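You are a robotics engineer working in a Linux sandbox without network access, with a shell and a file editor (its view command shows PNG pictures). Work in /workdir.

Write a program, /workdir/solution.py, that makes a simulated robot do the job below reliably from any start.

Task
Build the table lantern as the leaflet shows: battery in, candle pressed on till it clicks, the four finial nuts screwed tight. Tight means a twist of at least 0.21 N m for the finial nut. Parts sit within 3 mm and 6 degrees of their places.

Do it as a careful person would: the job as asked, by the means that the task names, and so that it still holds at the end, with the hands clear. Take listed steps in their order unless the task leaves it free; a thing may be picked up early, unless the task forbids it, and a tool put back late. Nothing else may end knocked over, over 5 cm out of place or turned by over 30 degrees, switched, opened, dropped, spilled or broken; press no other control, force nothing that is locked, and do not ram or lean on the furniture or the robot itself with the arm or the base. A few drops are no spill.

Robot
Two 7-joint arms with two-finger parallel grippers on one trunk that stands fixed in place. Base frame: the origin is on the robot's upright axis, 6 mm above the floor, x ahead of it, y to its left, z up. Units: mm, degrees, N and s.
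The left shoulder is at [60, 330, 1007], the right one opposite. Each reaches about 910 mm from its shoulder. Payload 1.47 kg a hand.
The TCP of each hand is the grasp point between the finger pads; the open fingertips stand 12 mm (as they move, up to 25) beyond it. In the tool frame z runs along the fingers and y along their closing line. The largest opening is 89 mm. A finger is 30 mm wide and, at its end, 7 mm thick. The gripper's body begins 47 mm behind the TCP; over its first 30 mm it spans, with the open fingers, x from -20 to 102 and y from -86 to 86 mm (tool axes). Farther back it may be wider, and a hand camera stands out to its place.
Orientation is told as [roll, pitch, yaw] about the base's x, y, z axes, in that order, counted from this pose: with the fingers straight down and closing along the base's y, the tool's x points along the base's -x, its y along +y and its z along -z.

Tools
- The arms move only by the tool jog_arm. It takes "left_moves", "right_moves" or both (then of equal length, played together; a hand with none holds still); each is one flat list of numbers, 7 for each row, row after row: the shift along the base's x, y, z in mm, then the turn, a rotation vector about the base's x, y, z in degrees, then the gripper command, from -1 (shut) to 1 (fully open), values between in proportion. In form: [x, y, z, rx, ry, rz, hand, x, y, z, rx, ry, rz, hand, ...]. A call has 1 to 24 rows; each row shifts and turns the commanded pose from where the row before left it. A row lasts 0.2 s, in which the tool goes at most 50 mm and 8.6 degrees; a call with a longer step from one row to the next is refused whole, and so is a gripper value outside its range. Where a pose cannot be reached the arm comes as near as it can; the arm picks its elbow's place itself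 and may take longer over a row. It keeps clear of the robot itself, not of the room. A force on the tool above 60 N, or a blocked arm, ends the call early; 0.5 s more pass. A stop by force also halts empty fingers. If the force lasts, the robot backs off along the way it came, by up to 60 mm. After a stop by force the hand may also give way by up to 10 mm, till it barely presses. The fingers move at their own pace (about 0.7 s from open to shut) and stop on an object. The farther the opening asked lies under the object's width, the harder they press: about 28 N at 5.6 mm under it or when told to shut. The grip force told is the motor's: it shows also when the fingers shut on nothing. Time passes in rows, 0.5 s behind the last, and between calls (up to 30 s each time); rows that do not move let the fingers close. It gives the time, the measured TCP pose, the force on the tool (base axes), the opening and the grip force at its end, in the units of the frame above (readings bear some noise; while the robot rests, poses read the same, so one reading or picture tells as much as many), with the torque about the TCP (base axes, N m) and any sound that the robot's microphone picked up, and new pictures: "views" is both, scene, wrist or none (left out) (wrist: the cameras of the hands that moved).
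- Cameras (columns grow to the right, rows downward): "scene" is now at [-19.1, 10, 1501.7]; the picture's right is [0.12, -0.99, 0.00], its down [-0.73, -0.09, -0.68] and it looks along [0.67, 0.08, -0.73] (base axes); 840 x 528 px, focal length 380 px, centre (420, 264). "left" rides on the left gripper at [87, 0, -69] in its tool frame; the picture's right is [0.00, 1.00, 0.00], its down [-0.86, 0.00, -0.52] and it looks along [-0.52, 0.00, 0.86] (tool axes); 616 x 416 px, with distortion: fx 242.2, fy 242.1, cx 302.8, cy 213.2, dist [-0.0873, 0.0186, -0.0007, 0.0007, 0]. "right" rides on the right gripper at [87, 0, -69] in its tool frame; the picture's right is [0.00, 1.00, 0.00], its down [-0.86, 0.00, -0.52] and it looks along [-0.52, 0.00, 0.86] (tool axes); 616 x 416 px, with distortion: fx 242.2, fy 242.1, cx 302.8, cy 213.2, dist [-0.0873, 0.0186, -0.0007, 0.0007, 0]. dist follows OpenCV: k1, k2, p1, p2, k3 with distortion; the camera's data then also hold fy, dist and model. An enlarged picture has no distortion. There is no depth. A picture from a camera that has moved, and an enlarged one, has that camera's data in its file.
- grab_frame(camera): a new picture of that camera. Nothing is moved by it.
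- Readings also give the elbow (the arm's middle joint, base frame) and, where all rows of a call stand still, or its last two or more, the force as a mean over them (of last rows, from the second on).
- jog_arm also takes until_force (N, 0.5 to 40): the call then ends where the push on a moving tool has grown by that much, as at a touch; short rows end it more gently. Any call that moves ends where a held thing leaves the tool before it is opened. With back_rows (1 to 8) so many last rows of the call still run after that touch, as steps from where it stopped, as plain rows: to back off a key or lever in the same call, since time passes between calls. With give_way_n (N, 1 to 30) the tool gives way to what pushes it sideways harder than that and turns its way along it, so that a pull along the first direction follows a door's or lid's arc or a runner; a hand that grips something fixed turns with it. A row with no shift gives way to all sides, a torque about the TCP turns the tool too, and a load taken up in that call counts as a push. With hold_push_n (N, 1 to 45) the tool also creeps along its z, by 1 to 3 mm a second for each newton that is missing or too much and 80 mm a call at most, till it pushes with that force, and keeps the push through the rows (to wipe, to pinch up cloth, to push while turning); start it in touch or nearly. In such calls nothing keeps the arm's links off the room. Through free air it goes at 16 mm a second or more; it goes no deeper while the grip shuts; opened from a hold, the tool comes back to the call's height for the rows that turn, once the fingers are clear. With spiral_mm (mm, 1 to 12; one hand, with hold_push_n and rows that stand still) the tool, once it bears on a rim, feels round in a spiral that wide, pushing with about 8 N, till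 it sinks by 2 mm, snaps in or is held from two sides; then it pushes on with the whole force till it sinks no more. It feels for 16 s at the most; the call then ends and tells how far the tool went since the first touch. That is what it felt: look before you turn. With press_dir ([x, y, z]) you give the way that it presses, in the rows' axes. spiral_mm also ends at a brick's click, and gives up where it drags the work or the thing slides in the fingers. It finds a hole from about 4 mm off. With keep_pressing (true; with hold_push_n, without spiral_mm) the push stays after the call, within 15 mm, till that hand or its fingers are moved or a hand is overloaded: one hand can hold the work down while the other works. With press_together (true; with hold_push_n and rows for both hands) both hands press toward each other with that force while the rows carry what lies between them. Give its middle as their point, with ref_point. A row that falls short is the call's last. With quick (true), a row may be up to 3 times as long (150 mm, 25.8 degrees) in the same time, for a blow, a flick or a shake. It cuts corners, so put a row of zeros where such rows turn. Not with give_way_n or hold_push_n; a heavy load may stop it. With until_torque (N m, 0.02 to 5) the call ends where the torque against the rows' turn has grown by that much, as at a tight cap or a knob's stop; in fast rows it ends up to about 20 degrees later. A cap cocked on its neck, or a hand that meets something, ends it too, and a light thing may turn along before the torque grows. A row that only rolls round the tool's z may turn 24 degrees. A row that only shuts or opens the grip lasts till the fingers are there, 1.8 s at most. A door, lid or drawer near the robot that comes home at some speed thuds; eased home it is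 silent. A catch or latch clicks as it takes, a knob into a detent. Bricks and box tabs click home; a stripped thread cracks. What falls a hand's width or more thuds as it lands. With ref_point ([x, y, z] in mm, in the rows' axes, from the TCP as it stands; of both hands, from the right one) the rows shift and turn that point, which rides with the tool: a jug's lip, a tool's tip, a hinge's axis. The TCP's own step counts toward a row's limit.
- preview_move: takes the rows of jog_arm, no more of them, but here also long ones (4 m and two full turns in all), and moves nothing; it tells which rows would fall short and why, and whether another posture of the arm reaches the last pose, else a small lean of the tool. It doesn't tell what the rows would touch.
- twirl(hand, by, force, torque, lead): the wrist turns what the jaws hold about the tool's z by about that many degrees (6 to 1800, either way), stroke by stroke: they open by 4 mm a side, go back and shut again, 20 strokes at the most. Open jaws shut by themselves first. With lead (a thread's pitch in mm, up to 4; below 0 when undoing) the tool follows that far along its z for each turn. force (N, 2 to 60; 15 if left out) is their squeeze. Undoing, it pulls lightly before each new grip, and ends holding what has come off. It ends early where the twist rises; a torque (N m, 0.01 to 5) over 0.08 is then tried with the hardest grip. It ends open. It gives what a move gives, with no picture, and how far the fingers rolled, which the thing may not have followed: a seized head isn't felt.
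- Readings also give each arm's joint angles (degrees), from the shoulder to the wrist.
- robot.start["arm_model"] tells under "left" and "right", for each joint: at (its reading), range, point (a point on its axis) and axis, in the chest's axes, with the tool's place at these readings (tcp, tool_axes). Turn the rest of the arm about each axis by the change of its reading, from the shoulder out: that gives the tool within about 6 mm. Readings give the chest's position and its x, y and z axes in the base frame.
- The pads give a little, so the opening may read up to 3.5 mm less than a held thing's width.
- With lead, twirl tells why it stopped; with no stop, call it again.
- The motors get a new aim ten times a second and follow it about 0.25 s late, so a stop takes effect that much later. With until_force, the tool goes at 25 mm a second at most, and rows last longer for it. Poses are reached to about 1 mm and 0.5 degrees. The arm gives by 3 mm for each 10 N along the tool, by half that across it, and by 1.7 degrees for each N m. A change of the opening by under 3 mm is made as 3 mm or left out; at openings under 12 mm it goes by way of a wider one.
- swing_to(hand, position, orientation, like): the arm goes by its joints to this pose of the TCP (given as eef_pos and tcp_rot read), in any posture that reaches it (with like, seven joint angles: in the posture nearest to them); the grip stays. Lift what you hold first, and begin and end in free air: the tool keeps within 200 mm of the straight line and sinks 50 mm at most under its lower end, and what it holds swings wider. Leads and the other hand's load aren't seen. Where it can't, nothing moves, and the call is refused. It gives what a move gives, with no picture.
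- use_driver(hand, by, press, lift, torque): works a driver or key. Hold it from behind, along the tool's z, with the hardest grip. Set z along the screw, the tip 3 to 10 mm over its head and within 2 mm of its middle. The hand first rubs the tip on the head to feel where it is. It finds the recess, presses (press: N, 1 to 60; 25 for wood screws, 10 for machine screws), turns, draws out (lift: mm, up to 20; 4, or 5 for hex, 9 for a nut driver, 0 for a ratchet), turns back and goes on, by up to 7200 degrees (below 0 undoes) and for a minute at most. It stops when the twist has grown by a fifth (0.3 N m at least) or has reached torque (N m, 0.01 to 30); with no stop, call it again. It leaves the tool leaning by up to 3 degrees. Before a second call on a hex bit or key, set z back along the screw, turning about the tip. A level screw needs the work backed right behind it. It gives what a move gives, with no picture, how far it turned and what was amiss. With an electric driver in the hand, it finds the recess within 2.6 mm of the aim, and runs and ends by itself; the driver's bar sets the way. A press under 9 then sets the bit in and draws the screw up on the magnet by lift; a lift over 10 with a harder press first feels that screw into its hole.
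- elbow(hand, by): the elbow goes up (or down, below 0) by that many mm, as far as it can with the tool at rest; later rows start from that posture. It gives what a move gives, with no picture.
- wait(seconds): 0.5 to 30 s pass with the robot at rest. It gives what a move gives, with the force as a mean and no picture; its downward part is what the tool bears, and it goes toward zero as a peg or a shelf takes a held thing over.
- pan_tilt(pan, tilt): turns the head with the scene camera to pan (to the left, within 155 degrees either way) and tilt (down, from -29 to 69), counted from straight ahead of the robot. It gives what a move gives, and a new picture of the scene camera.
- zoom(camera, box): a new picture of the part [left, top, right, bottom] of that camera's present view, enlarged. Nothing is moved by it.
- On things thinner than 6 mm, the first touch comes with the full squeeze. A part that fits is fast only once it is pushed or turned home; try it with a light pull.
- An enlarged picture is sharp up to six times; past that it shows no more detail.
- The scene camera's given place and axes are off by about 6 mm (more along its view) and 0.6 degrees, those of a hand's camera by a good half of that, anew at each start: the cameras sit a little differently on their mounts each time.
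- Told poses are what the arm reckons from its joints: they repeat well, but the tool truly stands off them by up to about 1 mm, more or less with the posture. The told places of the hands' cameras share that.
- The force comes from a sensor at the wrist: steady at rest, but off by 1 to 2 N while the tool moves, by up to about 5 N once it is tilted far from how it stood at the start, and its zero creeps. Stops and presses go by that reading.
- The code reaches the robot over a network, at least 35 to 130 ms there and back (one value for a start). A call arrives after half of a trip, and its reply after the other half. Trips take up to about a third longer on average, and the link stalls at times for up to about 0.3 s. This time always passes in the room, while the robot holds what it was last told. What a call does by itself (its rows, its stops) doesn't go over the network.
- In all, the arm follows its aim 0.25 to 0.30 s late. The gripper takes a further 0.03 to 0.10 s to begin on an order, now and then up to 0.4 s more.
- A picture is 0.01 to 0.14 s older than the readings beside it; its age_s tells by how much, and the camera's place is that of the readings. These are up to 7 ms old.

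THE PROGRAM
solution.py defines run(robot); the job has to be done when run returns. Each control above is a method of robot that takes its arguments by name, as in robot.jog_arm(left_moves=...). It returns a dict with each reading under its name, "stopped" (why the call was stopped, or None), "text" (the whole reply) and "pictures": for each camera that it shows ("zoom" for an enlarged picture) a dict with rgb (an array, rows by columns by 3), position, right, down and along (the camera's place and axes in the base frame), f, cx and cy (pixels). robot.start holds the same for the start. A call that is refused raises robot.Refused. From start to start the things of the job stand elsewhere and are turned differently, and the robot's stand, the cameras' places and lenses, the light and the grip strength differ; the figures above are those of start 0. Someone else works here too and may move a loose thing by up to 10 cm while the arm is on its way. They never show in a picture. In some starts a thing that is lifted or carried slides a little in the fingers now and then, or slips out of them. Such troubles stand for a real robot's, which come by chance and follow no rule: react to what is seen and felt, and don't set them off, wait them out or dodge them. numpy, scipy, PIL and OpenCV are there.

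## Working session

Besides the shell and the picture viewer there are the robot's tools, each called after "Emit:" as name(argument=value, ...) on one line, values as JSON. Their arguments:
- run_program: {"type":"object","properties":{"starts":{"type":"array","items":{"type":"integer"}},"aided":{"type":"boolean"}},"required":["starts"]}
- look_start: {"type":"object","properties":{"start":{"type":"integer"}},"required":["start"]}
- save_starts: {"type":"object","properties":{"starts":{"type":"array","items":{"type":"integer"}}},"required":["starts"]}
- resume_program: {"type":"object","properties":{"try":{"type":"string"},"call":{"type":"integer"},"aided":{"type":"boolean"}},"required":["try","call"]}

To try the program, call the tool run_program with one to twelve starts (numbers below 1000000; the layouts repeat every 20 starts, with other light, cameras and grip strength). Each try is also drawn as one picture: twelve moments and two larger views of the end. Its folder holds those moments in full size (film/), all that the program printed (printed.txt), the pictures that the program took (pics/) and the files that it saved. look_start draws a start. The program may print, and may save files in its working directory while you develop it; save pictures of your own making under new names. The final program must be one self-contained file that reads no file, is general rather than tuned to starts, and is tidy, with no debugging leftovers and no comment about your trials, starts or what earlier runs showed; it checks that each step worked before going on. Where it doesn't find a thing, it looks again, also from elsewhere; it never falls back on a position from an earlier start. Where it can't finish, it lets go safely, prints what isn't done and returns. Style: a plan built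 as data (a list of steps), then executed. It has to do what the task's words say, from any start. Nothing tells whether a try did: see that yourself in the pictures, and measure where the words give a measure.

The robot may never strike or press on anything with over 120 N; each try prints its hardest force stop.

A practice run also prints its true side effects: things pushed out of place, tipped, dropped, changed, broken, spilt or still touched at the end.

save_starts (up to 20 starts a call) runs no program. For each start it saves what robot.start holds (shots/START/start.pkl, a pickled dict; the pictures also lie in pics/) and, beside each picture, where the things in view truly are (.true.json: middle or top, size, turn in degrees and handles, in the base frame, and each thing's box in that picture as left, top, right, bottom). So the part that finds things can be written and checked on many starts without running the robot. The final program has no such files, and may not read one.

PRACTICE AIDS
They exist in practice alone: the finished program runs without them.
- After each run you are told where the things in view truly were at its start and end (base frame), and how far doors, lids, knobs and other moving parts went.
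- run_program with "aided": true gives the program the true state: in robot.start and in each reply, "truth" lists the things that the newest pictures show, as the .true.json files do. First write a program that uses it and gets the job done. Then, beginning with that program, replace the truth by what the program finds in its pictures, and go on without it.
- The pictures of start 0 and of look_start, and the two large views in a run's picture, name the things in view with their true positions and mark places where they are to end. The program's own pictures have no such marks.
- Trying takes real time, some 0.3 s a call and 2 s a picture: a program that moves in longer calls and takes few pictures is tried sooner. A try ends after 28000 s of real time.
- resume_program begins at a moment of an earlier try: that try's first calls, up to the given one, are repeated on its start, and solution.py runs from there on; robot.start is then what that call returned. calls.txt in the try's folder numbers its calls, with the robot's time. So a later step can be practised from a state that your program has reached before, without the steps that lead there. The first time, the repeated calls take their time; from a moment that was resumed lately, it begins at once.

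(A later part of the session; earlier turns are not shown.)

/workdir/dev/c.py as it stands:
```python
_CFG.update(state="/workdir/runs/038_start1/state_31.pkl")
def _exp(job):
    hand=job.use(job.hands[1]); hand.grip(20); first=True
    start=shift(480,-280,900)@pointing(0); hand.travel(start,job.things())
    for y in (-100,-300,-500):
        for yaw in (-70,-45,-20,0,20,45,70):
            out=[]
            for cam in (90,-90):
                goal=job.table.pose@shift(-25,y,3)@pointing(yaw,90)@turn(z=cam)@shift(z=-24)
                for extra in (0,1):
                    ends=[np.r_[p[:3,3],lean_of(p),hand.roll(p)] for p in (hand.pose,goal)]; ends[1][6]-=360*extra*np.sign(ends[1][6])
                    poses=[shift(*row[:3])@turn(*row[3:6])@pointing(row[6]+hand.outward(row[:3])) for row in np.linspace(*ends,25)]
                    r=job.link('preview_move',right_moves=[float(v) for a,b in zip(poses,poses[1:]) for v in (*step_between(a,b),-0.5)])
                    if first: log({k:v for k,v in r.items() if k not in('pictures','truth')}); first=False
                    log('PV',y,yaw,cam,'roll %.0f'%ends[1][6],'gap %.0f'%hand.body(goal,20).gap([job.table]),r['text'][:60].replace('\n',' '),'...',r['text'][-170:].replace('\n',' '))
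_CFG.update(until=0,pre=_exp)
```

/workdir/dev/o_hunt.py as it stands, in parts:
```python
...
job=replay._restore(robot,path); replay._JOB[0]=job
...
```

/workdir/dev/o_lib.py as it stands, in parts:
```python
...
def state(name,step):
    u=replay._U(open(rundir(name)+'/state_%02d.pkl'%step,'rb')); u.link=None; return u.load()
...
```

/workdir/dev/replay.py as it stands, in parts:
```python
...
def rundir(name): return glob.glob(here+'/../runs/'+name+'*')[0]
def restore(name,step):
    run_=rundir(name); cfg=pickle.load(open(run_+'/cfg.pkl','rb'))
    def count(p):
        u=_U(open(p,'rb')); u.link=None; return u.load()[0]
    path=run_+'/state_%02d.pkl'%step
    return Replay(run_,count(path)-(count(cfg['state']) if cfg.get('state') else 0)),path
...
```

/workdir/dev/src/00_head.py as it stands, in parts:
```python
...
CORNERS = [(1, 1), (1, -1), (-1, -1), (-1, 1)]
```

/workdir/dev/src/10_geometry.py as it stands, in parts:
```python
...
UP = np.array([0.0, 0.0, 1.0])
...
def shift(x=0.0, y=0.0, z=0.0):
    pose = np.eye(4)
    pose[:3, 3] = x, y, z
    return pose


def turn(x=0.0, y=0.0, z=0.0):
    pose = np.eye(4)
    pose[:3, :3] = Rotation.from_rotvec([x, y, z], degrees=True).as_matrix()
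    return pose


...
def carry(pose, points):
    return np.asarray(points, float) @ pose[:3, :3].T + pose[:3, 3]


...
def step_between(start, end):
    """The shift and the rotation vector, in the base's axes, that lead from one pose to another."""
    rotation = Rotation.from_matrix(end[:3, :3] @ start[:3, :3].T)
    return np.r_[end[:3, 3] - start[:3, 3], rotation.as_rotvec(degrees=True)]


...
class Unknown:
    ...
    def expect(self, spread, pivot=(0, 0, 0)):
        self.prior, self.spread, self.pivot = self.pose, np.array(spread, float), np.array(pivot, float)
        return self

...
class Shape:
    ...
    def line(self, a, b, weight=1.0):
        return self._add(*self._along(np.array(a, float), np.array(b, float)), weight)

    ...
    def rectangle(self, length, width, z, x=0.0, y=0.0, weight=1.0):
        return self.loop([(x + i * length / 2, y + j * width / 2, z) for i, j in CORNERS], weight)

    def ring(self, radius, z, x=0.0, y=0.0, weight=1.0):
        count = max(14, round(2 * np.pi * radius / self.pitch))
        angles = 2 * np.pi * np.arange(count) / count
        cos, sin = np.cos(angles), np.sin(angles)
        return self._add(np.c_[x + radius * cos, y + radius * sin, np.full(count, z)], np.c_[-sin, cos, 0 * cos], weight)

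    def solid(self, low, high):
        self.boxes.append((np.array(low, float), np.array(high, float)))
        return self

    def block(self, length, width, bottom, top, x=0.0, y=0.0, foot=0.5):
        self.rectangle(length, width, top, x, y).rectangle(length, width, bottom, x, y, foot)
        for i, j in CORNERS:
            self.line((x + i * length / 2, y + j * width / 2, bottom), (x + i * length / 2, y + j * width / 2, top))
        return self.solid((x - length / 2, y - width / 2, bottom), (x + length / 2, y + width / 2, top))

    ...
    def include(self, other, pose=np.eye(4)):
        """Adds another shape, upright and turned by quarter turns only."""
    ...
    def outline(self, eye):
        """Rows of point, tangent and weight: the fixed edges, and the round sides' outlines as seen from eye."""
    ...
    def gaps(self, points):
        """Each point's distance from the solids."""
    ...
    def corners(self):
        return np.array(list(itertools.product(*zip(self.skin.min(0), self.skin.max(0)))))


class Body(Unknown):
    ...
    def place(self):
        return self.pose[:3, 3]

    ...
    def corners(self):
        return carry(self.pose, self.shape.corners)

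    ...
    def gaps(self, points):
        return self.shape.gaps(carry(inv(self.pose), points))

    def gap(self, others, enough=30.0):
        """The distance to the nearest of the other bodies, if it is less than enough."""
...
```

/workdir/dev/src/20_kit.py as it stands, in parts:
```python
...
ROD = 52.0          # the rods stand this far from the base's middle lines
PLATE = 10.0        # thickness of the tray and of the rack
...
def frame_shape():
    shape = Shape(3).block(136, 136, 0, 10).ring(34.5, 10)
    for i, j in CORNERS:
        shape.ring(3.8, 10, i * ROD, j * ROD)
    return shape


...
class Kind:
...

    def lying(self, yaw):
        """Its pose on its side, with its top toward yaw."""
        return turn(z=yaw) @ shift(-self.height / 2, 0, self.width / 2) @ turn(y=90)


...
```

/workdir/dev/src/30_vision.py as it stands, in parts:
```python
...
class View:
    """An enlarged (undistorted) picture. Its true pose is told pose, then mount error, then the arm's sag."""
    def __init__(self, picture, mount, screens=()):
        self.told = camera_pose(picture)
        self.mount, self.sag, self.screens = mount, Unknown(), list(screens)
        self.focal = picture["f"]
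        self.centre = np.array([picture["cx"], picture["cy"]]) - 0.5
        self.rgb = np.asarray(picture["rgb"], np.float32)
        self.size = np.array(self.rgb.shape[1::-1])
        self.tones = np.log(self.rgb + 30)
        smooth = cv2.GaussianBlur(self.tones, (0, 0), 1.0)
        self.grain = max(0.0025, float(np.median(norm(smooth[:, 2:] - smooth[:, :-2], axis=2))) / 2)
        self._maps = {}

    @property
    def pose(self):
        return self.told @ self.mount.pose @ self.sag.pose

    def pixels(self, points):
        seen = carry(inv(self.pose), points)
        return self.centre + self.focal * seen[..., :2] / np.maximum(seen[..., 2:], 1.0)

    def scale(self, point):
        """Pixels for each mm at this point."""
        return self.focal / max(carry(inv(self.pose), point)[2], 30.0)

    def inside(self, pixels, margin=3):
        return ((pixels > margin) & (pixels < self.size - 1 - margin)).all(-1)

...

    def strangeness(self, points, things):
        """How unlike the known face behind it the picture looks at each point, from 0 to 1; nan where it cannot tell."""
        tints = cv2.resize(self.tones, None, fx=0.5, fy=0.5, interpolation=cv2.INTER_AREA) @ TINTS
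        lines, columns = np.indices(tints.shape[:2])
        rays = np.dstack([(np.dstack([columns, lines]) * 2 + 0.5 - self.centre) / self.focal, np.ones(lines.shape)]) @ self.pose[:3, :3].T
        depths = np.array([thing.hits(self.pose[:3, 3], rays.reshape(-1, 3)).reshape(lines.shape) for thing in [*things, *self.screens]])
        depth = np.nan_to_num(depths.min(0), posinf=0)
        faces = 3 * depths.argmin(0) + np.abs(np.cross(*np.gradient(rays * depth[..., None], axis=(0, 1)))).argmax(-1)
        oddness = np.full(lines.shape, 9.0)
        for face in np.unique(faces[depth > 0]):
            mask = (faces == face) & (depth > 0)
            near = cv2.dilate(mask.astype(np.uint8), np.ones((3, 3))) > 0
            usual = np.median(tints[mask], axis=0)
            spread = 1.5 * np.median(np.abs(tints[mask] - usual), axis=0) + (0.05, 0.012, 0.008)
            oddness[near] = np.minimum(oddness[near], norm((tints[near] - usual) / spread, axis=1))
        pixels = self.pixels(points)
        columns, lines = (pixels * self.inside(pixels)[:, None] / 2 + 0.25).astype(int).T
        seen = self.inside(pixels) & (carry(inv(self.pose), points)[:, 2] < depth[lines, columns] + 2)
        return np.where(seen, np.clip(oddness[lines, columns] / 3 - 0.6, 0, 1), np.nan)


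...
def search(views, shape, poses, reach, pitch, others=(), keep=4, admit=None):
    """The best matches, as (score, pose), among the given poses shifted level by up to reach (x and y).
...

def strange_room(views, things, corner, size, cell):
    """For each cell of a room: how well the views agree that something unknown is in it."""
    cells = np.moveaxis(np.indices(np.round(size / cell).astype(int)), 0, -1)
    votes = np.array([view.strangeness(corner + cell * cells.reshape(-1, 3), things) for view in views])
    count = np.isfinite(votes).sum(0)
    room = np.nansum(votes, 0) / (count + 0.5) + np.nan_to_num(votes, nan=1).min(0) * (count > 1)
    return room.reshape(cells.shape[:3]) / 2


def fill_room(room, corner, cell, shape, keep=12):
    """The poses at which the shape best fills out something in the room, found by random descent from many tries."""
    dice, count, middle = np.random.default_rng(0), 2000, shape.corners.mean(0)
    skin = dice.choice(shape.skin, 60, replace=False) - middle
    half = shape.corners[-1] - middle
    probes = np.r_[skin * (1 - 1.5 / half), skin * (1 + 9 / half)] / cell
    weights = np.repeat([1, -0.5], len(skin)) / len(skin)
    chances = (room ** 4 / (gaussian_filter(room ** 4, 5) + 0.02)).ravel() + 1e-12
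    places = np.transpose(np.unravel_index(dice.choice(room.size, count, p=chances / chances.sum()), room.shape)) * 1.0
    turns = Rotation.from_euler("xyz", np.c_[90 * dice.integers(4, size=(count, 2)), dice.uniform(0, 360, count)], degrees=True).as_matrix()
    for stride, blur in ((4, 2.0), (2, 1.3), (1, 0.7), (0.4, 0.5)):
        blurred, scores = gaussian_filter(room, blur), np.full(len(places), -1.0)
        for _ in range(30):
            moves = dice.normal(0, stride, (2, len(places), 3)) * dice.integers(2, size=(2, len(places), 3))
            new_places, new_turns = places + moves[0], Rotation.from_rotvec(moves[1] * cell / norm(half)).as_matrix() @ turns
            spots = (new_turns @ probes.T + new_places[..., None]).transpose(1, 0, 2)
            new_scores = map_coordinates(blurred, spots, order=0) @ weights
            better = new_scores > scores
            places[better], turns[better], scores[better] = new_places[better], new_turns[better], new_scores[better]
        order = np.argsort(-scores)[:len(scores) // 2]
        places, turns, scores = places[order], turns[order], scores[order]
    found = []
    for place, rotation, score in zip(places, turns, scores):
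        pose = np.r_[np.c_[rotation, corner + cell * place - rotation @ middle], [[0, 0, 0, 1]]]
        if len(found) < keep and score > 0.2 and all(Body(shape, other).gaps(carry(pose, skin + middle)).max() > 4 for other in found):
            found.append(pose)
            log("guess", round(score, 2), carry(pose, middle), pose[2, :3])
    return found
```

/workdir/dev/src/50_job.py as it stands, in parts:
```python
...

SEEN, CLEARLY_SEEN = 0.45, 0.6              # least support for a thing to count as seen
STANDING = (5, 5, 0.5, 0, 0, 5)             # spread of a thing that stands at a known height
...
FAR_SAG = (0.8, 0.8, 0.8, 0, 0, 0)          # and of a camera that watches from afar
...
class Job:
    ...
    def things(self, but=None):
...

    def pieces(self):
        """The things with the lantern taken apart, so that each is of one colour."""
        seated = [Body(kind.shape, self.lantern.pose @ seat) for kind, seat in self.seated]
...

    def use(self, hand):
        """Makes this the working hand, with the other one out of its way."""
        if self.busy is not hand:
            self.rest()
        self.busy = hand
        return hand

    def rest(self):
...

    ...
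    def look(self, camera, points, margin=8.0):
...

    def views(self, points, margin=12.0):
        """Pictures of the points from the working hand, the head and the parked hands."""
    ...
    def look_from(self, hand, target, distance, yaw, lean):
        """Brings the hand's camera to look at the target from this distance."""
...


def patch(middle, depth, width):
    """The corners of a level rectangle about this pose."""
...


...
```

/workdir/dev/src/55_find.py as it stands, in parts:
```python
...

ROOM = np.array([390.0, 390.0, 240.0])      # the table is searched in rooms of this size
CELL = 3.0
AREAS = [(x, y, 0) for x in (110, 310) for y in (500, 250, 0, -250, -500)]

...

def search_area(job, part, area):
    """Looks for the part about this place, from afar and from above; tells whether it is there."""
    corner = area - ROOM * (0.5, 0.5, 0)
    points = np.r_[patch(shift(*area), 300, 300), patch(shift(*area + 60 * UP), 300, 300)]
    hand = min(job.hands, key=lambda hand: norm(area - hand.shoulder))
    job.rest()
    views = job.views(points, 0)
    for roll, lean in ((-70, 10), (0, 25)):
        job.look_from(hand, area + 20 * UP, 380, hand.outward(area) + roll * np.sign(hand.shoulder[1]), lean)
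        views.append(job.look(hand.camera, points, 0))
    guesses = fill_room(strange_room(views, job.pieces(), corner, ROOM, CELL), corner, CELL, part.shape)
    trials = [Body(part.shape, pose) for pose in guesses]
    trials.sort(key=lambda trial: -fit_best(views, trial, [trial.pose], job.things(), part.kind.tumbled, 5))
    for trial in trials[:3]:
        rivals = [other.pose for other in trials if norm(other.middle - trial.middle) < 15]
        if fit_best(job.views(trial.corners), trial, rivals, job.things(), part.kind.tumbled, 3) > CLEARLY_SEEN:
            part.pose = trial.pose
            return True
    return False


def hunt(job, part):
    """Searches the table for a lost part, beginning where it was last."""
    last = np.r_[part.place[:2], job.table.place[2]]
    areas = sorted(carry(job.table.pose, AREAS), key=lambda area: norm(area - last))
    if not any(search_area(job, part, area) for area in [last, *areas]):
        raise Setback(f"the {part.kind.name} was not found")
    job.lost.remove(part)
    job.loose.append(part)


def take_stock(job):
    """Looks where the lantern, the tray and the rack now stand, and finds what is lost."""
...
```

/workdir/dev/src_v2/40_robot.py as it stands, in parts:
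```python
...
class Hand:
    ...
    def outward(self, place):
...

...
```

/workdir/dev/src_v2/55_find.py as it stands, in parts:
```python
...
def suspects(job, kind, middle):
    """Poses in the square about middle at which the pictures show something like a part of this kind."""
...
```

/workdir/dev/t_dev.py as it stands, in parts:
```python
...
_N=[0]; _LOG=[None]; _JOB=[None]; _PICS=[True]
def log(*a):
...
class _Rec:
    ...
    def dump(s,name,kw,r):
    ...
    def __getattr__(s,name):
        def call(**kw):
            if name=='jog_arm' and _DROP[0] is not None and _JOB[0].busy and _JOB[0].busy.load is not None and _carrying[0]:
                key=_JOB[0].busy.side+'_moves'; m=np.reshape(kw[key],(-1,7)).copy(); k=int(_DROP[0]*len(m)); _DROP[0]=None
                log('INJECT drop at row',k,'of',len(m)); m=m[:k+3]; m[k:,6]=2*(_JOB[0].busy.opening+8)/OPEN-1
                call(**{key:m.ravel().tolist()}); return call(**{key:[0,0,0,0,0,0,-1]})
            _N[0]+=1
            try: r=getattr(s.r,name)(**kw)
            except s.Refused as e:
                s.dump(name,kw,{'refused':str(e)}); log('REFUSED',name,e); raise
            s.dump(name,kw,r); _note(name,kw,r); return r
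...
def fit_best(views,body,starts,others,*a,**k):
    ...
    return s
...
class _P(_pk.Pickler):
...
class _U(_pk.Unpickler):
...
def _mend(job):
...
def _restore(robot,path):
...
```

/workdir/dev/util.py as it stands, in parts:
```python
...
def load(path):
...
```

```bash
cd /workdir/dev && grep -c "\] stroke" ../runs/037*/log.txt | sed 's/.*037_//' | tr '\n' ' '; python3 - <<'E'
p='src/30_vision.py'; s=open(p).read()
a=s.index('def fill_room')
s=s[:a]+'''def fill_room(room, corner, cell, shape, tries=1500):
    """Poses at which the shape fills out something in the room, the best first, each found by random descent."""
    dice, middle = np.random.default_rng(0), shape.corners.mean(0)
    skin, half = dice.choice(shape.skin, 50, replace=False) - middle, shape.corners[-1] - middle
    probes = np.r_[skin * (1 - 1.5 / half), skin * (1 + 9 / half)] / cell
    weights = np.repeat([1, -0.5], len(skin)) / len(skin)
    chances = (room ** 3 / (gaussian_filter(room ** 3, 5) + 0.01)).ravel() + 1e-12
    places = np.transpose(np.unravel_index(dice.choice(room.size, tries, p=chances / chances.sum()), room.shape)) * 1.0
    turns = Rotation.from_euler("xyz", np.c_[90 * dice.integers(4, size=(tries, 2)), dice.uniform(0, 360, tries)], degrees=True).as_matrix()
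    for stride, blur in ((4, 2.0), (2, 1.3), (1, 0.7), (0.4, 0.5)):
        blurred, scores = gaussian_filter(room, blur), np.full(tries, -1.0)
        for _ in range(30):
            moves = dice.normal(0, stride, (2, tries, 3)) * dice.integers(2, size=(2, tries, 3))
            new_places, new_turns = places + moves[0], Rotation.from_rotvec(moves[1] * cell / norm(half)).as_matrix() @ turns
            spots = (new_turns @ probes.T + new_places[..., None]).transpose(1, 0, 2)
            new_scores = map_coordinates(blurred, spots, order=0) @ weights
            better = new_scores > scores
            places[better], turns[better], scores[better] = new_places[better], new_turns[better], new_scores[better]
    for index in np.argsort(-scores)[:(scores > 0.1).sum()]:
        pose = shift(*corner + cell * places[index] - turns[index] @ middle)
        pose[:3, :3] = turns[index]
        yield pose


def distinct(shape, poses, keep, alike=6):
    """Bodies at the first poses that differ from each other, with only so many alike at one place."""
    bodies = []
    for body in (Body(shape, pose) for pose in poses):
        rivals = [other for other in bodies if norm(other.middle - body.middle) < 45]
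        if len(rivals) < alike and all(other.gaps(carry(body.pose, shape.skin[::3])).max() > 4 for other in rivals):
            bodies.append(body)
        if len(bodies) == keep:
            break
    return bodies
'''
open(p,'w').write(s)
p='src/55_find.py'; s=open(p).read()
s=s.replace('''    guesses = fill_room(strange_room(views, job.pieces(), corner, ROOM, CELL), corner, CELL, part.shape)
    trials = [Body(part.shape, pose) for pose in guesses]
    trials.sort(key=lambda trial: -fit_best(views, trial, [trial.pose], job.things(), part.kind.tumbled, 5))
    for trial in trials[:3]:
''','''    room = strange_room(views, job.pieces(), corner, ROOM, CELL)
    trials = distinct(part.shape, fill_room(room, corner, CELL, part.shape), 24)
    if not part.kind.fold:
        restings = [np.eye(4)] + [part.kind.lying(yaw) for yaw in range(0, 360, 20) if part.kind.topples]
        poses = [shift(*area + floor * UP) @ pose for floor in (0, PLATE) for pose in restings]
        trials += [Body(part.shape, pose) for _, pose in search(views[-2:], part.shape, poses, 144, 4, admit=job.vacant)]
    trials.sort(key=lambda trial: -fit_best(views, trial, [trial.pose], job.things(), part.kind.tumbled, 5))
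    for trial in distinct(part.shape, [trial.pose for trial in trials if job.vacant([trial.middle])[0]], 2, alike=1):
''')
open(p,'w').write(s)
p='src/50_job.py'; s=open(p).read()
s=s.replace('''    def use(self, hand):''','''    def vacant(self, places):
        return np.min([thing.gaps(np.add(places, 3 * UP)) for thing in self.things()], axis=0) > 1

    def use(self, hand):''')
open(p,'w').write(s)
p='src/20_kit.py'; s=open(p).read()
s=s.replace('''    shape = Shape(3).block(136, 136, 0, 10).ring(34.5, 10)
    for i, j in CORNERS:
        shape.ring(3.8, 10, i * ROD, j * ROD)
    return shape
''','''    shape = Shape(3).rectangle(136, 136, 0, weight=0.5).rectangle(136, 136, 10).ring(34.5, 10)
    quarter = Shape(3).line((68, 68, 0), (68, 68, 10)).ring(3.8, 10, ROD, ROD)
    for x, y in ((34.5, -68), (31, 15), (24.4, 24.4), (15, 31)):
        quarter.solid((x, y, 0), (68, 68, 10))
    for yaw in range(0, 360, 90):
        shape.include(quarter, turn(z=yaw))
    return shape
''')
open(p,'w').write(s)
E
python3 o_hunt.py 038_start1 32 | grep -E "best|room|RESULT|recorded" | cut -c1-60 | tail -8; echo "_CFG.update(until=13,post=_drops([PANEL,NUT,ROOF,FRAME]))" > c.py; python3 build.py t_dev.py c_drops.py c.py
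```

```text
start20/log.txt:0 start21/log.txt:0 start22/log.txt:0 start23/log.txt:0 start24/log.txt:4 start25/log.txt:0 start26/log.txt:0 start27/log.txt:4 start28/log.txt:0 start29/log.txt:3 start30/log.txt:0 start31/log.txt:3 [230] best body 1 sup 0.26 [0.21 0.27 0.17 0.22] moved [ 2.4
[230] best body 1 sup 0.24 [0.14 0.17 0.2  0.35] moved [ 3.7
[230] best body 1 sup 0.85 [0.51 0.68 0.46 0.82] moved [ 0.0
[230] best body 1 sup 0.28 [0.26 0.17 0.27 0.19] moved [-8.0
[230] best body 1 sup 0.40 [0.39 0.46 0.26 0.29] moved [ 1.5
[230] best body 1 sup 0.37 [0.35 0.21 0.   0.4 ] moved [ 4.8
[234] best body 4 sup 0.81 [0.   0.82 0.74] moved [0.05 0.95
[234] RESULT True 15.078902959823608
built 2056 lines
```

Emit:
run_program(starts=[27,29], aided=true)

```text
start 27: the program ran to its end; ended at 2413 s after 1737 calls; force stops 0; side effects: lantern finial3 was dropped, not set down; lantern roof was dropped, not set down; lantern frame was dropped, not set down; lantern finial2 was dropped, not set down; picture: runs/041_start27/film.png
truly, at the start (base frame, mm): lantern base middle [766.0, 23.0, 844.0], turned -89.0 degrees; grooved post middle [635.0, 308.0, 830.0], turned -82.0 degrees; skirt board middle [603.0, -153.0, 778.0], turned -101.0 degrees; lattice panel middle [579.0, -274.0, 809.0], turned -101.0 degrees; grooved post middle [644.0, 243.0, 830.0], turned -82.0 degrees; skirt board middle [652.0, -162.0, 778.0], turned -101.0 degrees; lattice panel middle [628.0, -284.0, 809.0], turned -101.0 degrees; grooved post middle [571.0, 299.0, 830.0], turned -82.0 degrees; skirt board middle [701.0, -172.0, 778.0], turned -101.0 degrees; lattice panel middle [678.0, -293.0, 809.0], turned -101.0 degrees; grooved post middle [579.0, 235.0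, 830.0], turned -82.0 degrees; skirt board middle [750.0, -181.0, 778.0], turned -101.0 degrees; lattice panel middle [727.0, -303.0, 809.0], turned -101.0 degrees; top frame middle [601.0, 412.0, 773.0], turned -82.0 degrees; lantern roof middle [746.0, 456.0, 782.0], turned -82.0 degrees; electric candle middle [718.0, 364.0, 799.0], turned -82.0 degrees
truly, at the end (base frame, mm): lantern base middle [575.0, 24.0, 844.0], turned -89.0 degrees; grooved post middle [523.0, 76.0, 846.0], turned -91.0 degrees; skirt board middle [627.0, 25.0, 798.0], turned -90.0 degrees; lattice panel middle [575.0, -272.0, 809.0], turned -101.0 degrees; grooved post middle [524.0, -29.0, 846.0], turned -89.0 degrees; skirt board middle [576.0, 76.0, 798.0], turned -180.0 degrees; lattice panel middle [941.0, 155.0, 795.0], turned 101.0 degrees; grooved post middle [627.0, 77.0, 846.0], turned -90.0 degrees; skirt board middle [575.0, -28.0, 798.0], turned -179.0 degrees; lattice panel middle [591.0, -57.0, 795.0], turned 165.0 degrees; grooved post middle [628.0, -27.0, 846.0], turned -90.0 degrees; skirt board middle [523.0, 24.0, 798.0], turned 90.0 degrees; lattice panel middle [647.0, -228.0, 774.0], turned -92.0 degrees; top frame middle [576.0, 178.0, 777.0], turned 79.0 degrees; lantern roof middle [687.0, 284.0, 782.0], turned -109.0 degrees; electric candle middle [575.0, 24.0, 819.0], turned -89.0 degrees
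The lantern is built.

start 29: the program ran to its end; ended at 2189 s after 1539 calls; force stops 0; side effects: none; picture: runs/041_start29/film.png
truly, at the start (base frame, mm): lantern base middle [800.0, 96.0, 827.0], turned -88.0 degrees; lantern battery middle [775.0, 392.0, 753.0], turned -86.0 degrees; grooved post middle [624.0, 336.0, 813.0], turned -86.0 degrees; skirt board middle [584.0, -206.0, 761.0], turned -79.0 degrees; lattice panel middle [609.0, -327.0, 792.0], turned -79.0 degrees; grooved post middle [628.0, 272.0, 813.0], turned -86.0 degrees; skirt board middle [633.0, -196.0, 761.0], turned -79.0 degrees; lattice panel middle [658.0, -317.0, 792.0], turned -79.0 degrees; grooved post middle [559.0, 332.0, 813.0], turned -86.0 degrees; skirt board middle [682.0, -186.0, 761.0], turned -79.0 degrees; lattice panel middle [707.0, -307.0, 792.0], turned -79.0 degrees; grooved post middle [563.0, 267.0, 813.0], turned -86.0 degrees; skirt board middle [731.0, -176.0, 761.0], turned -79.0 degrees; lattice panel middle [756.0, -297.0, 792.0], turned -79.0 degrees; top frame middle [596.0, 443.0, 756.0], turned -86.0 degrees; lantern roof middle [744.0, 477.0, 765.0], turned -86.0 degrees
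truly, at the end (base frame, mm): lantern base middle [573.0, 15.0, 827.0], turned -85.0 degrees; lantern battery middle [573.0, 15.0, 773.0], turned -86.0 degrees; grooved post middle [517.0, 63.0, 829.0], turned -85.0 degrees; skirt board middle [625.0, 19.0, 781.0], turned -85.0 degrees; lattice panel middle [767.0, -200.0, 751.0], turned 36.0 degrees; grooved post middle [525.0, -41.0, 829.0], turned -84.0 degrees; skirt board middle [569.0, 68.0, 781.0], turned -176.0 degrees; lattice panel middle [651.0, -117.0, 752.0], turned -6.0 degrees; grooved post middle [621.0, 71.0, 829.0], turned -87.0 degrees; skirt board middle [577.0, -37.0, 781.0], turned -176.0 degrees; lattice panel middle [637.0, -322.0, 757.0], turned -78.0 degrees; grooved post middle [629.0, -33.0, 829.0], turned -85.0 degrees; skirt board middle [521.0, 11.0, 781.0], turned -86.0 degrees; lattice panel middle [751.0, -299.0, 792.0], turned -78.0 degrees; top frame middle [600.0, 443.0, 756.0], turned -83.0 degrees; lantern roof middle [748.0, 480.0, 765.0], turned -86.0 degrees
The lantern is built.
```

```bash
cd /workdir/dev; for r in ../runs/041*; do echo $r; grep -E "INJECT|FOUND|MISSED|Traceback|Error" $r/log.txt | sed 's/  */ /g; s/INJECT drop at//' | cut -c1-220 | paste - -; done
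```

```text
../runs/041_start27
[634]  row 5 of 14	[690] FOUND 31 lattice panel from [ 594. -175. 1005.] at [ 576.7 -272. 55.5] up [ 0.01 -0.05 -1. ] TRUTH miss [ 1.7 -0. -4.4] yaw -101.0 tilt 6
[700]  row 18 of 21	[820] FOUND 32 lattice panel from [ 573. 74. 1007.] at [936.5 154.9 6.6] up [ 0.01 -0.01 -1. ] TRUTH miss [ -4.5 -0.1 -39.3] yaw 101.0 tilt 90
[833]  row 16 of 20	[1083] MISSED 33 lattice panel the lattice panel was not found
[1097]  row 7 of 16	[1352] MISSED 34 lattice panel the lattice panel was not found
[1363]  row 10 of 14	[1402] FOUND 35 finial nut from [640. 2. 969.] at [667.5 87. 15.4] up [-0. -0. 1.] 
[1415]  row 8 of 13	[1453] FOUND 36 finial nut from [649. 130. 970.] at [629.1 157.9 11.2] up [-0.52 -0.68 -0.51] 
[1463]  row 5 of 16	[1522] FOUND 37 finial nut from [714. 168. 969.] at [912.9 224.9 11.6] up [-0.92 0.38 0.05] 
[1532]  row 6 of 15	[1570] FOUND 38 finial nut from [676. 211. 969.] at [693.9 220.7 22.8] up [-0.01 0. 1. ] 
[1580]  row 10 of 18	[1618] FOUND 39 roof from [641. 191. 976.] at [687.9 284.1 32.2] up [-0. -0. 1.] TRUTH miss [ 0.9 0.1 -0.7] yaw -109.0 tilt 0
[1632]  row 13 of 16	[1735] FOUND 40 top frame from [575. 24. 962.] at [576.6 177.5 27.1] up [-0.02 -0.31 0.95] TRUTH miss [ 0.6 -0.5 -0.8] yaw 79.0 tilt 162
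../runs/041_start29
[660]  row 19 of 24	[909] MISSED 31 lattice panel the lattice panel was not found
[922]  row 9 of 16	[956] FOUND 32 lattice panel from [601. -73. 987.] at [ 652.2 -112.6 16.6] up [-0.08 0.96 -0.26] TRUTH miss [ 1.2 4.4 -3.9] yaw -6.0 tilt 105
[966]  row 4 of 23	[1219] MISSED 33 lattice panel the lattice panel was not found
[1228] MISSED 33 lattice panel the lattice panel is not where it was	[1244]  row 7 of 14
[1282] FOUND 34 finial nut from [665. 96. 952.] at [803.9 119.8 15. ] up [-0. 0. 1.] 	[1293]  row 12 of 13
[1331] FOUND 35 finial nut from [621. 71. 954.] at [657.3 252.2 21.4] up [0.1 0.99 0.04] 	[1343]  row 12 of 16
[1382] FOUND 36 finial nut from [547. -15. 952.] at [547.9 48.6 32.2] up [-0.06 0.08 -0.99] 	[1398]  row 3 of 16
[1436] FOUND 37 finial nut from [743. 297. 951.] at [778.1 332.2 21.6] up [-0.68 0.73 0.09] 	[1448]  row 3 of 19
[1486] FOUND 38 roof from [731. 443. 960.] at [748.2 479. 32.4] up [0. 0. 1.] TRUTH miss [ 0.2 -1. -1.1] yaw -86.0 tilt 0	[1499]  row 1 of 17
[1537] FOUND 39 top frame from [596. 442. 909.] at [600. 442.7 23.2] up [-0. 0. 1.] TRUTH miss [-0. -0.3 -1.3] yaw -83.0 tilt 0	
```

```bash
cd /workdir/dev && python3 o_hunt.py 041_start29 31 | grep -E "best|room|RESULT|recorded" | cut -c1-110 | sed 's/  */ /g' | sort -k6 -n -r | head -8
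```

```text
[690] best body 1 sup 0.46 [0.46 0.51 0.62 0.36] moved [11.8 11.89 -5.78 5.26 -4.95 1.51]
[690] best body 1 sup 0.46 [0.45 0.5 0.51 0.35] moved [ 4.66 -4.7 -2.64 -6.93 -2.14 3.82]
[690] best body 1 sup 0.46 [0.4 0.47 0.39 0.36] moved [-6.4 3.52 3.66 4.59 6.06 -8.18]
[690] best body 1 sup 0.45 [0.51 0.48 0.63 0.3 ] moved [ 7.25 4.31 1.81 -1.39 4.39 4.92]
[690] best body 1 sup 0.43 [0.47 0.4 0.48 0.31] moved [-2.34 -0.28 4.05 4.73 4.57 -5.39]
[690] best body 1 sup 0.43 [0.46 0.38 0.51 0.35] moved [ 4.5 -7.13 -1.01 -8.98 -5.2 6.58]
[694] best body 6 sup 0.38 [0.26 0.4 0.55] moved [-0.78 0.85 -1.33 0.58 0.78 -0.82]
[690] best body 1 sup 0.35 [0. 0.21 0.31 0.46] moved [13.28 4.13 -3.59 -3.5 -5.79 -2.19]
```

View /tmp/m.png

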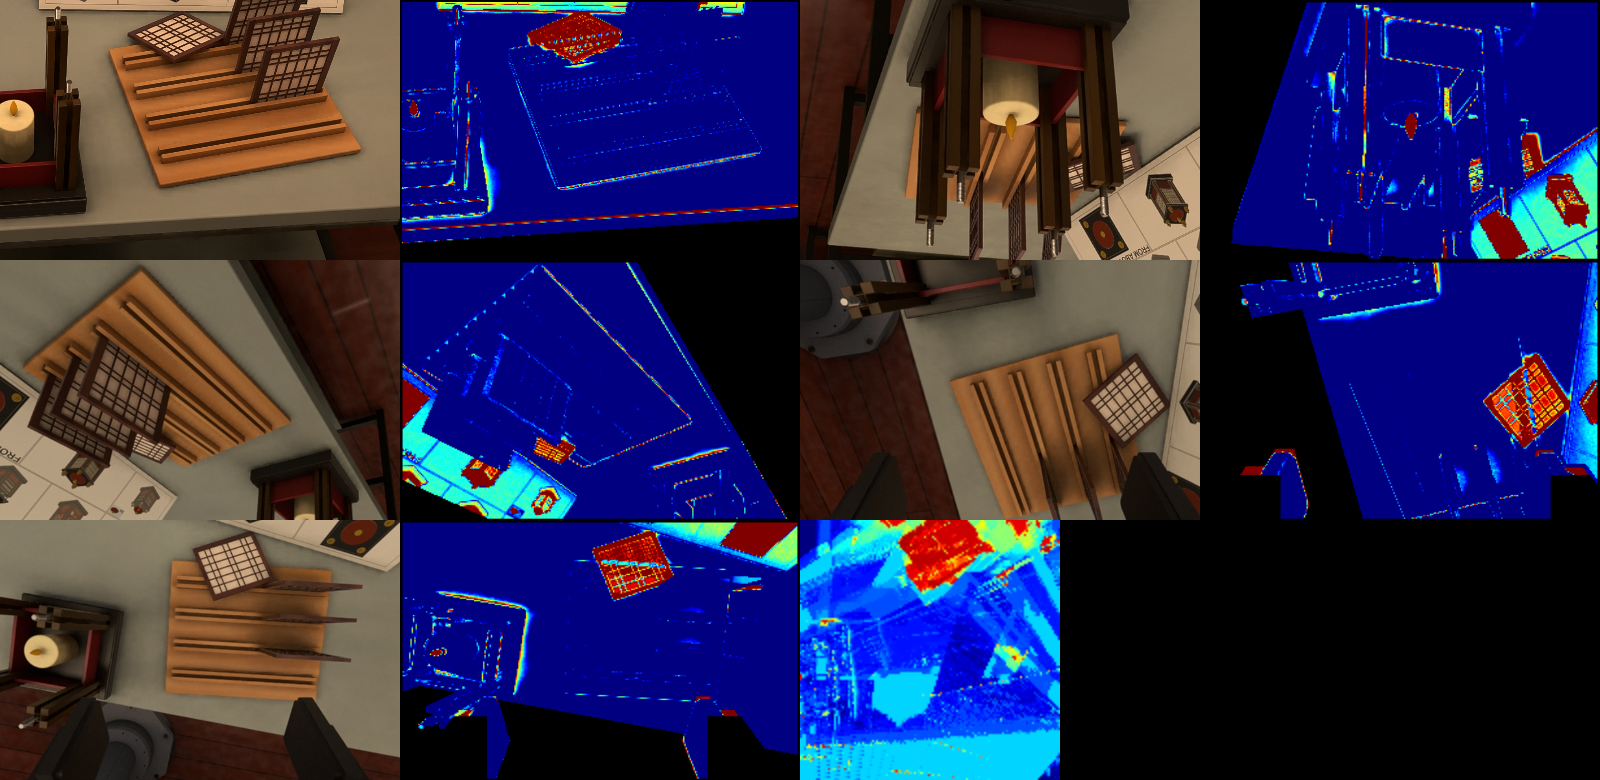

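```bash
cd /workdir/dev && cat > o_cases.py <<'E'
"""collects the hunts of drop tests: job, part, area, views and truth -> /tmp/cases/*.pkl (needs the source that the runs used)"""
import replay; from replay import *
os.makedirs('/tmp/cases',exist_ok=True); replay._PICS[0]=False; replay._LOG[0]=open('/dev/null','w')
for run in sys.argv[1:]:
  for step in range(31,41):
    if not os.path.exists(rundir(run)+'/state_%d.pkl'%step): continue
    robot,path=restore(run,step); job=replay._restore(robot,path); replay._JOB[0]=job; part=job.lost.pop()
    take_stock(job); first=replay._N[0]
    txt=open(rundir(run)+'/log.txt').read(); import re
    last=int(re.search(r'\[(\d+)\] (FOUND|MISSED) %d '%step,txt)[1]); groups=[]; truth=[]; seq=[]
    for n,k,r in robot.it:
        first+=1
        if first>last: break
        job.link.reading.update({a:b for a,b in r.items() if a!='pictures'}); truth+=r.get('truth') or []
        if n=='zoom':
            h=[h for h in job.hands if h.side==k['camera']]; parked=not h or norm(step_between(h[0].pose,h[0].parking))<10
            allparked=all(norm(step_between(x.pose,x.parking))<10 for x in job.hands)
            if k['camera']=='scene' and allparked: groups.append([])
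            if len(groups[-1])<5:
                cam=[c for c in job.watchers if c.name==k['camera']][0] if parked else h[0].camera
                groups[-1].append((r['pictures']['zoom'],cam.mount,[h[0].body(with_camera=False)] if h else []))
    lastp=np.r_[part.place[:2],job.table.place[2]]; areas=[lastp]+sorted(carry(job.table.pose,AREAS),key=lambda a:norm(a-lastp))
    found=state(run,step+30)[1].loose[-1].pose if os.path.exists(rundir(run)+'/state_%d.pkl'%(step+30)) else None
    key={'skirt board':'skirt','lattice panel':'lattice'}.get(part.kind.name,part.kind.name.split()[-1])
    T={tuple(t['centre']):t for t in truth if key in t['name'] and min([norm(p.middle-t['centre']) for p in job.pieces()])>9}
    centre=np.array(list(T)[-1]) if T else Body(part.shape,found).middle if found is not None else None
    if centre is None or centre[2]<500: continue
    i=[j for j in range(len(groups)) if np.abs(areas[j]-centre)[:2].max()<185][0]
    with open('/tmp/cases/%s_%d.pkl'%(run,step),'wb') as f: replay._P(f).dump((job,part,areas[i],groups[i],centre,found))
    sys.stdout.write('%s %d %s area %d %s|'%(run[-2:],step,part.kind.name[:5],i,len(T)))
E
python3 o_cases.py 038_start0 038_start1 041_start27 041_start29
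python3 - <<'E'
p='src/30_vision.py'; s=open(p).read()
s=s.replace('''    def strangeness(self, points, things):
        """How unlike the known face behind it the picture looks at each point, from 0 to 1; nan where it cannot tell."""
''','''    def compare(self, things):
        """Notes for each pixel how far away the known things are, and how unlike their face there it looks (0 to 1)."""
''')
s=s.replace('''        pixels = self.pixels(points)
        columns, lines = (pixels * self.inside(pixels)[:, None] / 2 + 0.25).astype(int).T
        seen = self.inside(pixels) & (carry(inv(self.pose), points)[:, 2] < depth[lines, columns] + 2)
        return np.where(seen, np.clip(oddness[lines, columns] / 3 - 0.6, 0, 1), np.nan)
''','''        self.depth, self.oddness = depth, np.clip(oddness / 3 - 0.6, 0, 1)

    def strangeness(self, points):
        """The oddness at the points; nan where they are not in sight."""
        pixels = self.pixels(points)
        columns, lines = (pixels * self.inside(pixels)[:, None] / 2 + 0.25).astype(int).T
        seen = self.inside(pixels) & (carry(inv(self.pose), points)[:, 2] < self.depth[lines, columns] + 2)
        return np.where(seen, self.oddness[lines, columns], np.nan)
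''')
s=s.replace("        self._maps = {}\n","        self.depth, self.oddness, self._maps = None, None, {}\n")
a=s.index('def strange_room')
s=s[:a]+'''def strange_room(views, corner, size, cell):
    """For each cell of a room: how well the views agree that something unknown is in it."""
    cells = np.moveaxis(np.indices(np.round(size / cell).astype(int)), 0, -1)
    votes = np.array([view.strangeness(corner + cell * cells.reshape(-1, 3)) for view in views])
    count = np.isfinite(votes).sum(0)
    room = np.nansum(votes, 0) / (count + 0.5) + np.nan_to_num(votes, nan=1).min(0) * (count > 1)
    return room.reshape(cells.shape[:3]) / 2


def fill_room(views, shape, corner, size, cell, breed, tries=1200):
    """Poses at which the shape fills out something unknown in this room, the best first.

    They are found by random descent; with breed, the worse tries start anew from the better ones."""
    room, dice, middle = strange_room(views, corner, size, cell), np.random.default_rng(0), shape.corners.mean(0)
    skin, half = dice.choice(shape.skin, 60, replace=False) - middle, shape.corners[-1] - middle
    probes = np.r_[skin * (1 / cell - 0.5 / half), skin * (1 / cell + 2.5 / half)]
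    weights = np.repeat([1, -0.5], len(skin)) / len(skin)
    chances = (room ** 3 / (gaussian_filter(room ** 3, 5) + 0.01)).ravel() + 1e-12
    places = np.transpose(np.unravel_index(dice.choice(room.size, tries, p=chances / chances.sum()), room.shape)) * 1.0
    turns = Rotation.from_euler("xyz", np.c_[90 * dice.integers(4, size=(tries, 2)), dice.uniform(0, 360, tries)], degrees=True).as_matrix()
    for stride, blur in ((4, 2.0), (2.5, 1.4), (1.5, 1.0), (0.8, 0.7), (0.4, 0.5)):
        blurred, scores = gaussian_filter(room, blur), np.full(tries, -1.0)
        for _ in range(25):
            moves = dice.normal(0, stride, (2, tries, 3)) * dice.integers(2, size=(2, tries, 3))
            new_places, new_turns = places + moves[0], Rotation.from_rotvec(moves[1] * cell / norm(half)).as_matrix() @ turns
            spots = (new_turns @ probes.T + new_places[..., None]).transpose(1, 0, 2)
            new_scores = map_coordinates(blurred, spots, order=0) @ weights
            better = new_scores > scores
            places[better], turns[better], scores[better] = new_places[better], new_turns[better], new_scores[better]
        order = np.repeat(np.argsort(-scores), 1 + breed)[:tries]
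        places, turns, scores = places[order], turns[order], scores[order]
    for place, rotation in zip(places[scores > 0.1], turns):
        yield np.r_[np.c_[rotation, corner + cell * place - rotation @ middle], np.eye(4)[3:]]


def distinct(shape, poses, gap, keep):
    """Bodies at the first of the poses that stick out of each other by more than the gap."""
    bodies = []
    for pose in poses:
        if len(bodies) < keep and all(other.gaps(carry(pose, shape.skin[::3])).max() > gap for other in bodies):
            bodies.append(Body(shape, pose))
    return bodies
'''
open(p,'w').write(s)
p='src/55_find.py'; s=open(p).read()
a=s.index('def search_area'); b=s.index('def hunt')
s=s[:a]+'''def suspects(job, kind, views, area):
    """Lists of poses, one for each place at which the views may show a part of this kind."""
    shape, reach = kind.shape, norm(np.ptp(kind.shape.corners, axis=0)) / 2 + 20
    if not kind.fold:
        restings = [np.eye(4)] + [kind.lying(yaw) for yaw in range(0, 360, 20) if kind.topples]
        poses = [shift(*area + floor * UP) @ pose for floor in (0, PLATE) for pose in restings]
        places = [Body(shape, pose) for _, pose in search(views[-2:], shape, poses, 144, 4, keep=2, admit=job.vacant)]
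    else:
        places = []
    for place in distinct(shape, fill_room(views, shape, area - ROOM * (0.5, 0.5, 0), ROOM, 4, breed=False), reach - 10, 4) + places:
        poses = fill_room(views, shape, place.middle - reach, np.full(3, 2 * reach), reach / 40, breed=True)
        poses = [place.pose] + [body.pose for body in distinct(shape, poses, 2.5, 6)]
        yield poses + [pose @ mistake for pose in poses[:3] for mistake in kind.mistakes]


def search_area(job, part, area):
    """Looks for the part about this place, from afar and from above; tells whether it is there."""
    points = np.r_[patch(shift(*area), 300, 300), patch(shift(*area + 60 * UP), 300, 300)]
    hand = min(job.hands, key=lambda hand: norm(area - hand.shoulder))
    job.rest()
    views = job.views(points, 0)
    for roll, lean in ((-70, 10), (0, 25)):
        job.look_from(hand, area + 20 * UP, 380, hand.outward(area) + roll * np.sign(hand.shoulder[1]), lean)
        views.append(job.look(hand.camera, points, 0))
    for view in views:
        view.compare(job.pieces())
    for poses in suspects(job, part.kind, views, area):
        trial = Body(part.shape, poses[0])
        if fit_best(views, trial, poses, job.things(), part.kind.tumbled, 3) > CLEARLY_SEEN - 0.05 and job.vacant([trial.middle])[0]:
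            if fit_best(job.views(trial.corners) + views[-2:-1], trial, [trial.pose, *poses], job.things(), part.kind.tumbled, 3) > SURELY_SEEN:
                part.pose = trial.pose
                return True
    return False


'''+s[b:]
s=s.replace("np.array([390.0, 390.0, 240.0])","np.array([400.0, 400.0, 260.0])").replace("CELL = 3.0\n","")
open(p,'w').write(s)
p='src/50_job.py'; s=open(p).read()
s=s.replace("SEEN, CLEARLY_SEEN = 0.45, 0.6              #","SEEN, CLEARLY_SEEN, SURELY_SEEN = 0.45, 0.6, 0.66     #")
open(p,'w').write(s)
p='src/20_kit.py'; s=open(p).read()
s=s.replace('''    def lying(self, yaw):''','''    @property
    def mistakes(self):
        """Turns after which it has nearly the same outline."""
        angles = {"lattice panel": (90,), "battery": (180,), "finial nut": (180,)}.get(self.name, ())
        return [shift(z=self.height / 2) @ turn(y=angle) @ shift(z=-self.height / 2) for angle in angles]

    def lying(self, yaw):''')
open(p,'w').write(s)
E
cat > o_bench.py <<'E'
import replay; from replay import *
import time
replay._PICS[0]=False; replay._LOG[0]=open('/dev/null','w'); cv2.setNumThreads(1)
def case(f):
    u=replay._U(open(f,'rb')); u.link=None; job,part,area,group,centre,found=u.load(); replay._JOB[0]=job; replay._mend(job); part.shape=part.kind.shape
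    views=[View({**p,'rgb':cv2.imdecode(p['rgb'],1)},m,sc) for p,m,sc in group]
    for v in views[:3]: v.sag.expect(FAR_SAG)
    for v in views: v.compare(job.pieces())
    return job,part,area,views,centre,found
if __name__=='__main__':
  for f in sys.argv[1:]:
    t=time.time(); job,part,area,views,centre,found=case(f); out=''
    for poses in suspects(job,part.kind,views,area):
        trial=Body(part.shape,poses[0]); s=fit_best(views,trial,poses,job.things(),part.kind.tumbled,3); d=norm(trial.middle-centre)
        out+=' %.2f@%.0f'%(s,d)
        if d<5 and s>0.55: out+=' up%s'%trial.pose[2,:3]+('' if found is None else ' was %.2f'%found[2,2]); break
    else: out+=' MISS'
    sys.stdout.write('%s %s%s %.0fs\n'%(f[11:-4],part.kind.name[:5],out,time.time()-t))
E
export OMP_NUM_THREADS=1 OPENBLAS_NUM_THREADS=1; echo; ls /tmp/cases/*.pkl | xargs -P2 -n 19 python3 o_bench.py | sort | sed 's/  */ /g'
```

```text
Traceback (most recent call last):
  File "/workdir/dev/o_cases.py", line 23, in <module>
    found=state(run,step+30)[1].loose[-1].pose if os.path.exists(rundir(run)+'/state_%d.pkl'%(step+30)) else None
          ^^^^^
NameError: name 'state' is not defined. Did you mean: 'take'?
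ls: cannot access '/tmp/cases/*.pkl': No such file or directory
```

```bash
cd /workdir/dev && export OMP_NUM_THREADS=1 OPENBLAS_NUM_THREADS=1; sed -i 's/^import replay; from replay import \*$/import replay; from o_lib import */' o_cases.py; python3 o_cases.py 038_start0 038_start1 041_start27 041_start29; echo; ls /tmp/cases/*.pkl | xargs -P2 -n 19 python3 o_bench.py | sort | sed 's/  */ /g'
```

```text
t0 31 batte area 0 1|t0 32 candl area 0 0|t0 33 post area 0 1|t0 37 skirt area 0 1|t0 38 skirt area 0 1|t0 39 skirt area 0 1|t0 40 skirt area 0 1|t1 31 batte area 0 1|t1 33 post area 0 1|t1 34 post area 0 2|t1 35 post area 0 2|t1 36 post area 0 2|t1 37 skirt area 0 1|t1 38 skirt area 0 1|t1 39 skirt area 0 1|t1 40 skirt area 0 1|27 31 latti area 0 1|27 32 latti area 3 1|27 33 latti area 0 2|27 34 latti area 0 3|27 35 finia area 0 0|27 36 finia area 0 0|27 37 finia area 1 0|27 38 finia area 0 0|27 39 roof area 0 1|27 40 top f area 0 1|29 31 latti area 0 1|29 32 latti area 0 2|29 33 latti area 0 2|29 34 finia area 0 0|29 35 finia area 0 0|29 36 finia area 0 0|29 37 finia area 0 0|29 38 roof area 0 1|29 39 top f area 0 1|
038_start0_31 batte 0.88@1 up[ 0. 0. -1.] was -1.00 8s
038_start0_32 candl 0.88@2 up[0. 0. 1.] was 1.00 10s
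038_start0_33 post 0.78@1 up[-0. -0. -1.] was -1.00 5s
038_start0_37 skirt 0.86@1 up[0. 1. 0.01] was 0.02 4s
038_start0_38 skirt 0.74@2 up[ 0.01 -0.96 0.27] was 0.21 4s
038_start0_39 skirt 0.86@1 up[ 0.01 1. -0. ] was 0.01 3s
038_start0_40 skirt 0.81@1 up[-0.08 -1. -0. ] was 0.04 4s
038_start1_31 batte 0.82@2 up[ 0.93 -0.38 -0. ] was -0.03 8s
038_start1_33 post 0.80@1 up[-1. -0.01 -0. ] was 0.00 5s
038_start1_34 post 0.76@150 0.76@150 0.76@1 up[ 0.01 -1. -0. ] was 0.00 9s
038_start1_35 post 0.84@144 0.38@166 0.50@5 0.84@144 MISS 10s
038_start1_36 post 0.77@204 0.37@247 0.43@3 0.30@278 MISS 11s
038_start1_37 skirt 0.82@1 up[ 0.01 -1. -0.01] was -0.03 4s
038_start1_38 skirt 0.80@2 up[-0. -1. 0.] was -0.02 4s
038_start1_39 skirt 0.90@2 up[ 0. -1. -0.] was -0.01 4s
038_start1_40 skirt 0.82@1 up[-0. 1. 0.] was 0.01 5s
041_start27_31 latti 0.68@4 up[ 0. -0.1 0.99] was -1.00 5s
041_start27_32 latti 0.77@1 up[-1. -0. -0.] was -1.00 5s
041_start27_33 latti 0.63@3 up[ 0.02 -0.39 -0.92] 5s
041_start27_34 latti 0.47@176 0.50@211 0.28@219 0.80@1 up[-0. -1. 0.] 10s
041_start27_35 finia 0.81@0 up[-0.01 0. 1. ] was 1.00 8s
041_start27_36 finia 0.75@1 up[-0.71 -0.5 -0.5 ] was -0.51 8s
041_start27_37 finia 0.76@1 up[ 0.93 -0.38 0.05] was 0.05 9s
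041_start27_38 finia 0.85@3 up[-0.01 0. 1. ] was 1.00 9s
041_start27_39 roof 0.78@1 up[-0. -0. 1.] was 1.00 4s
041_start27_40 top f 0.44@18 0.52@1 0.44@18 0.53@2 MISS 10s
041_start29_31 latti 0.80@1 up[-0.25 0.96 -0.11] 5s
041_start29_32 latti 0.82@2 up[ 0.08 -0.96 -0.26] was -0.26 5s
041_start29_33 latti 0.31@224 0.78@177 0.69@177 0.33@207 MISS 12s
041_start29_34 finia 0.86@0 up[0. 0.01 1. ] was 1.00 9s
041_start29_35 finia 0.77@0 up[-0.99 -0.14 0.05] was 0.04 9s
041_start29_36 finia 0.77@2 up[-0.04 -0.05 -1. ] was -0.99 9s
041_start29_37 finia 0.79@1 up[0.91 0.4 0.07] was 0.09 10s
041_start29_38 roof 0.80@1 up[-0. 0. 1.] was 1.00 4s
041_start29_39 top f 0.87@1 up[-0. 0. 1.] was 1.00 4s
```

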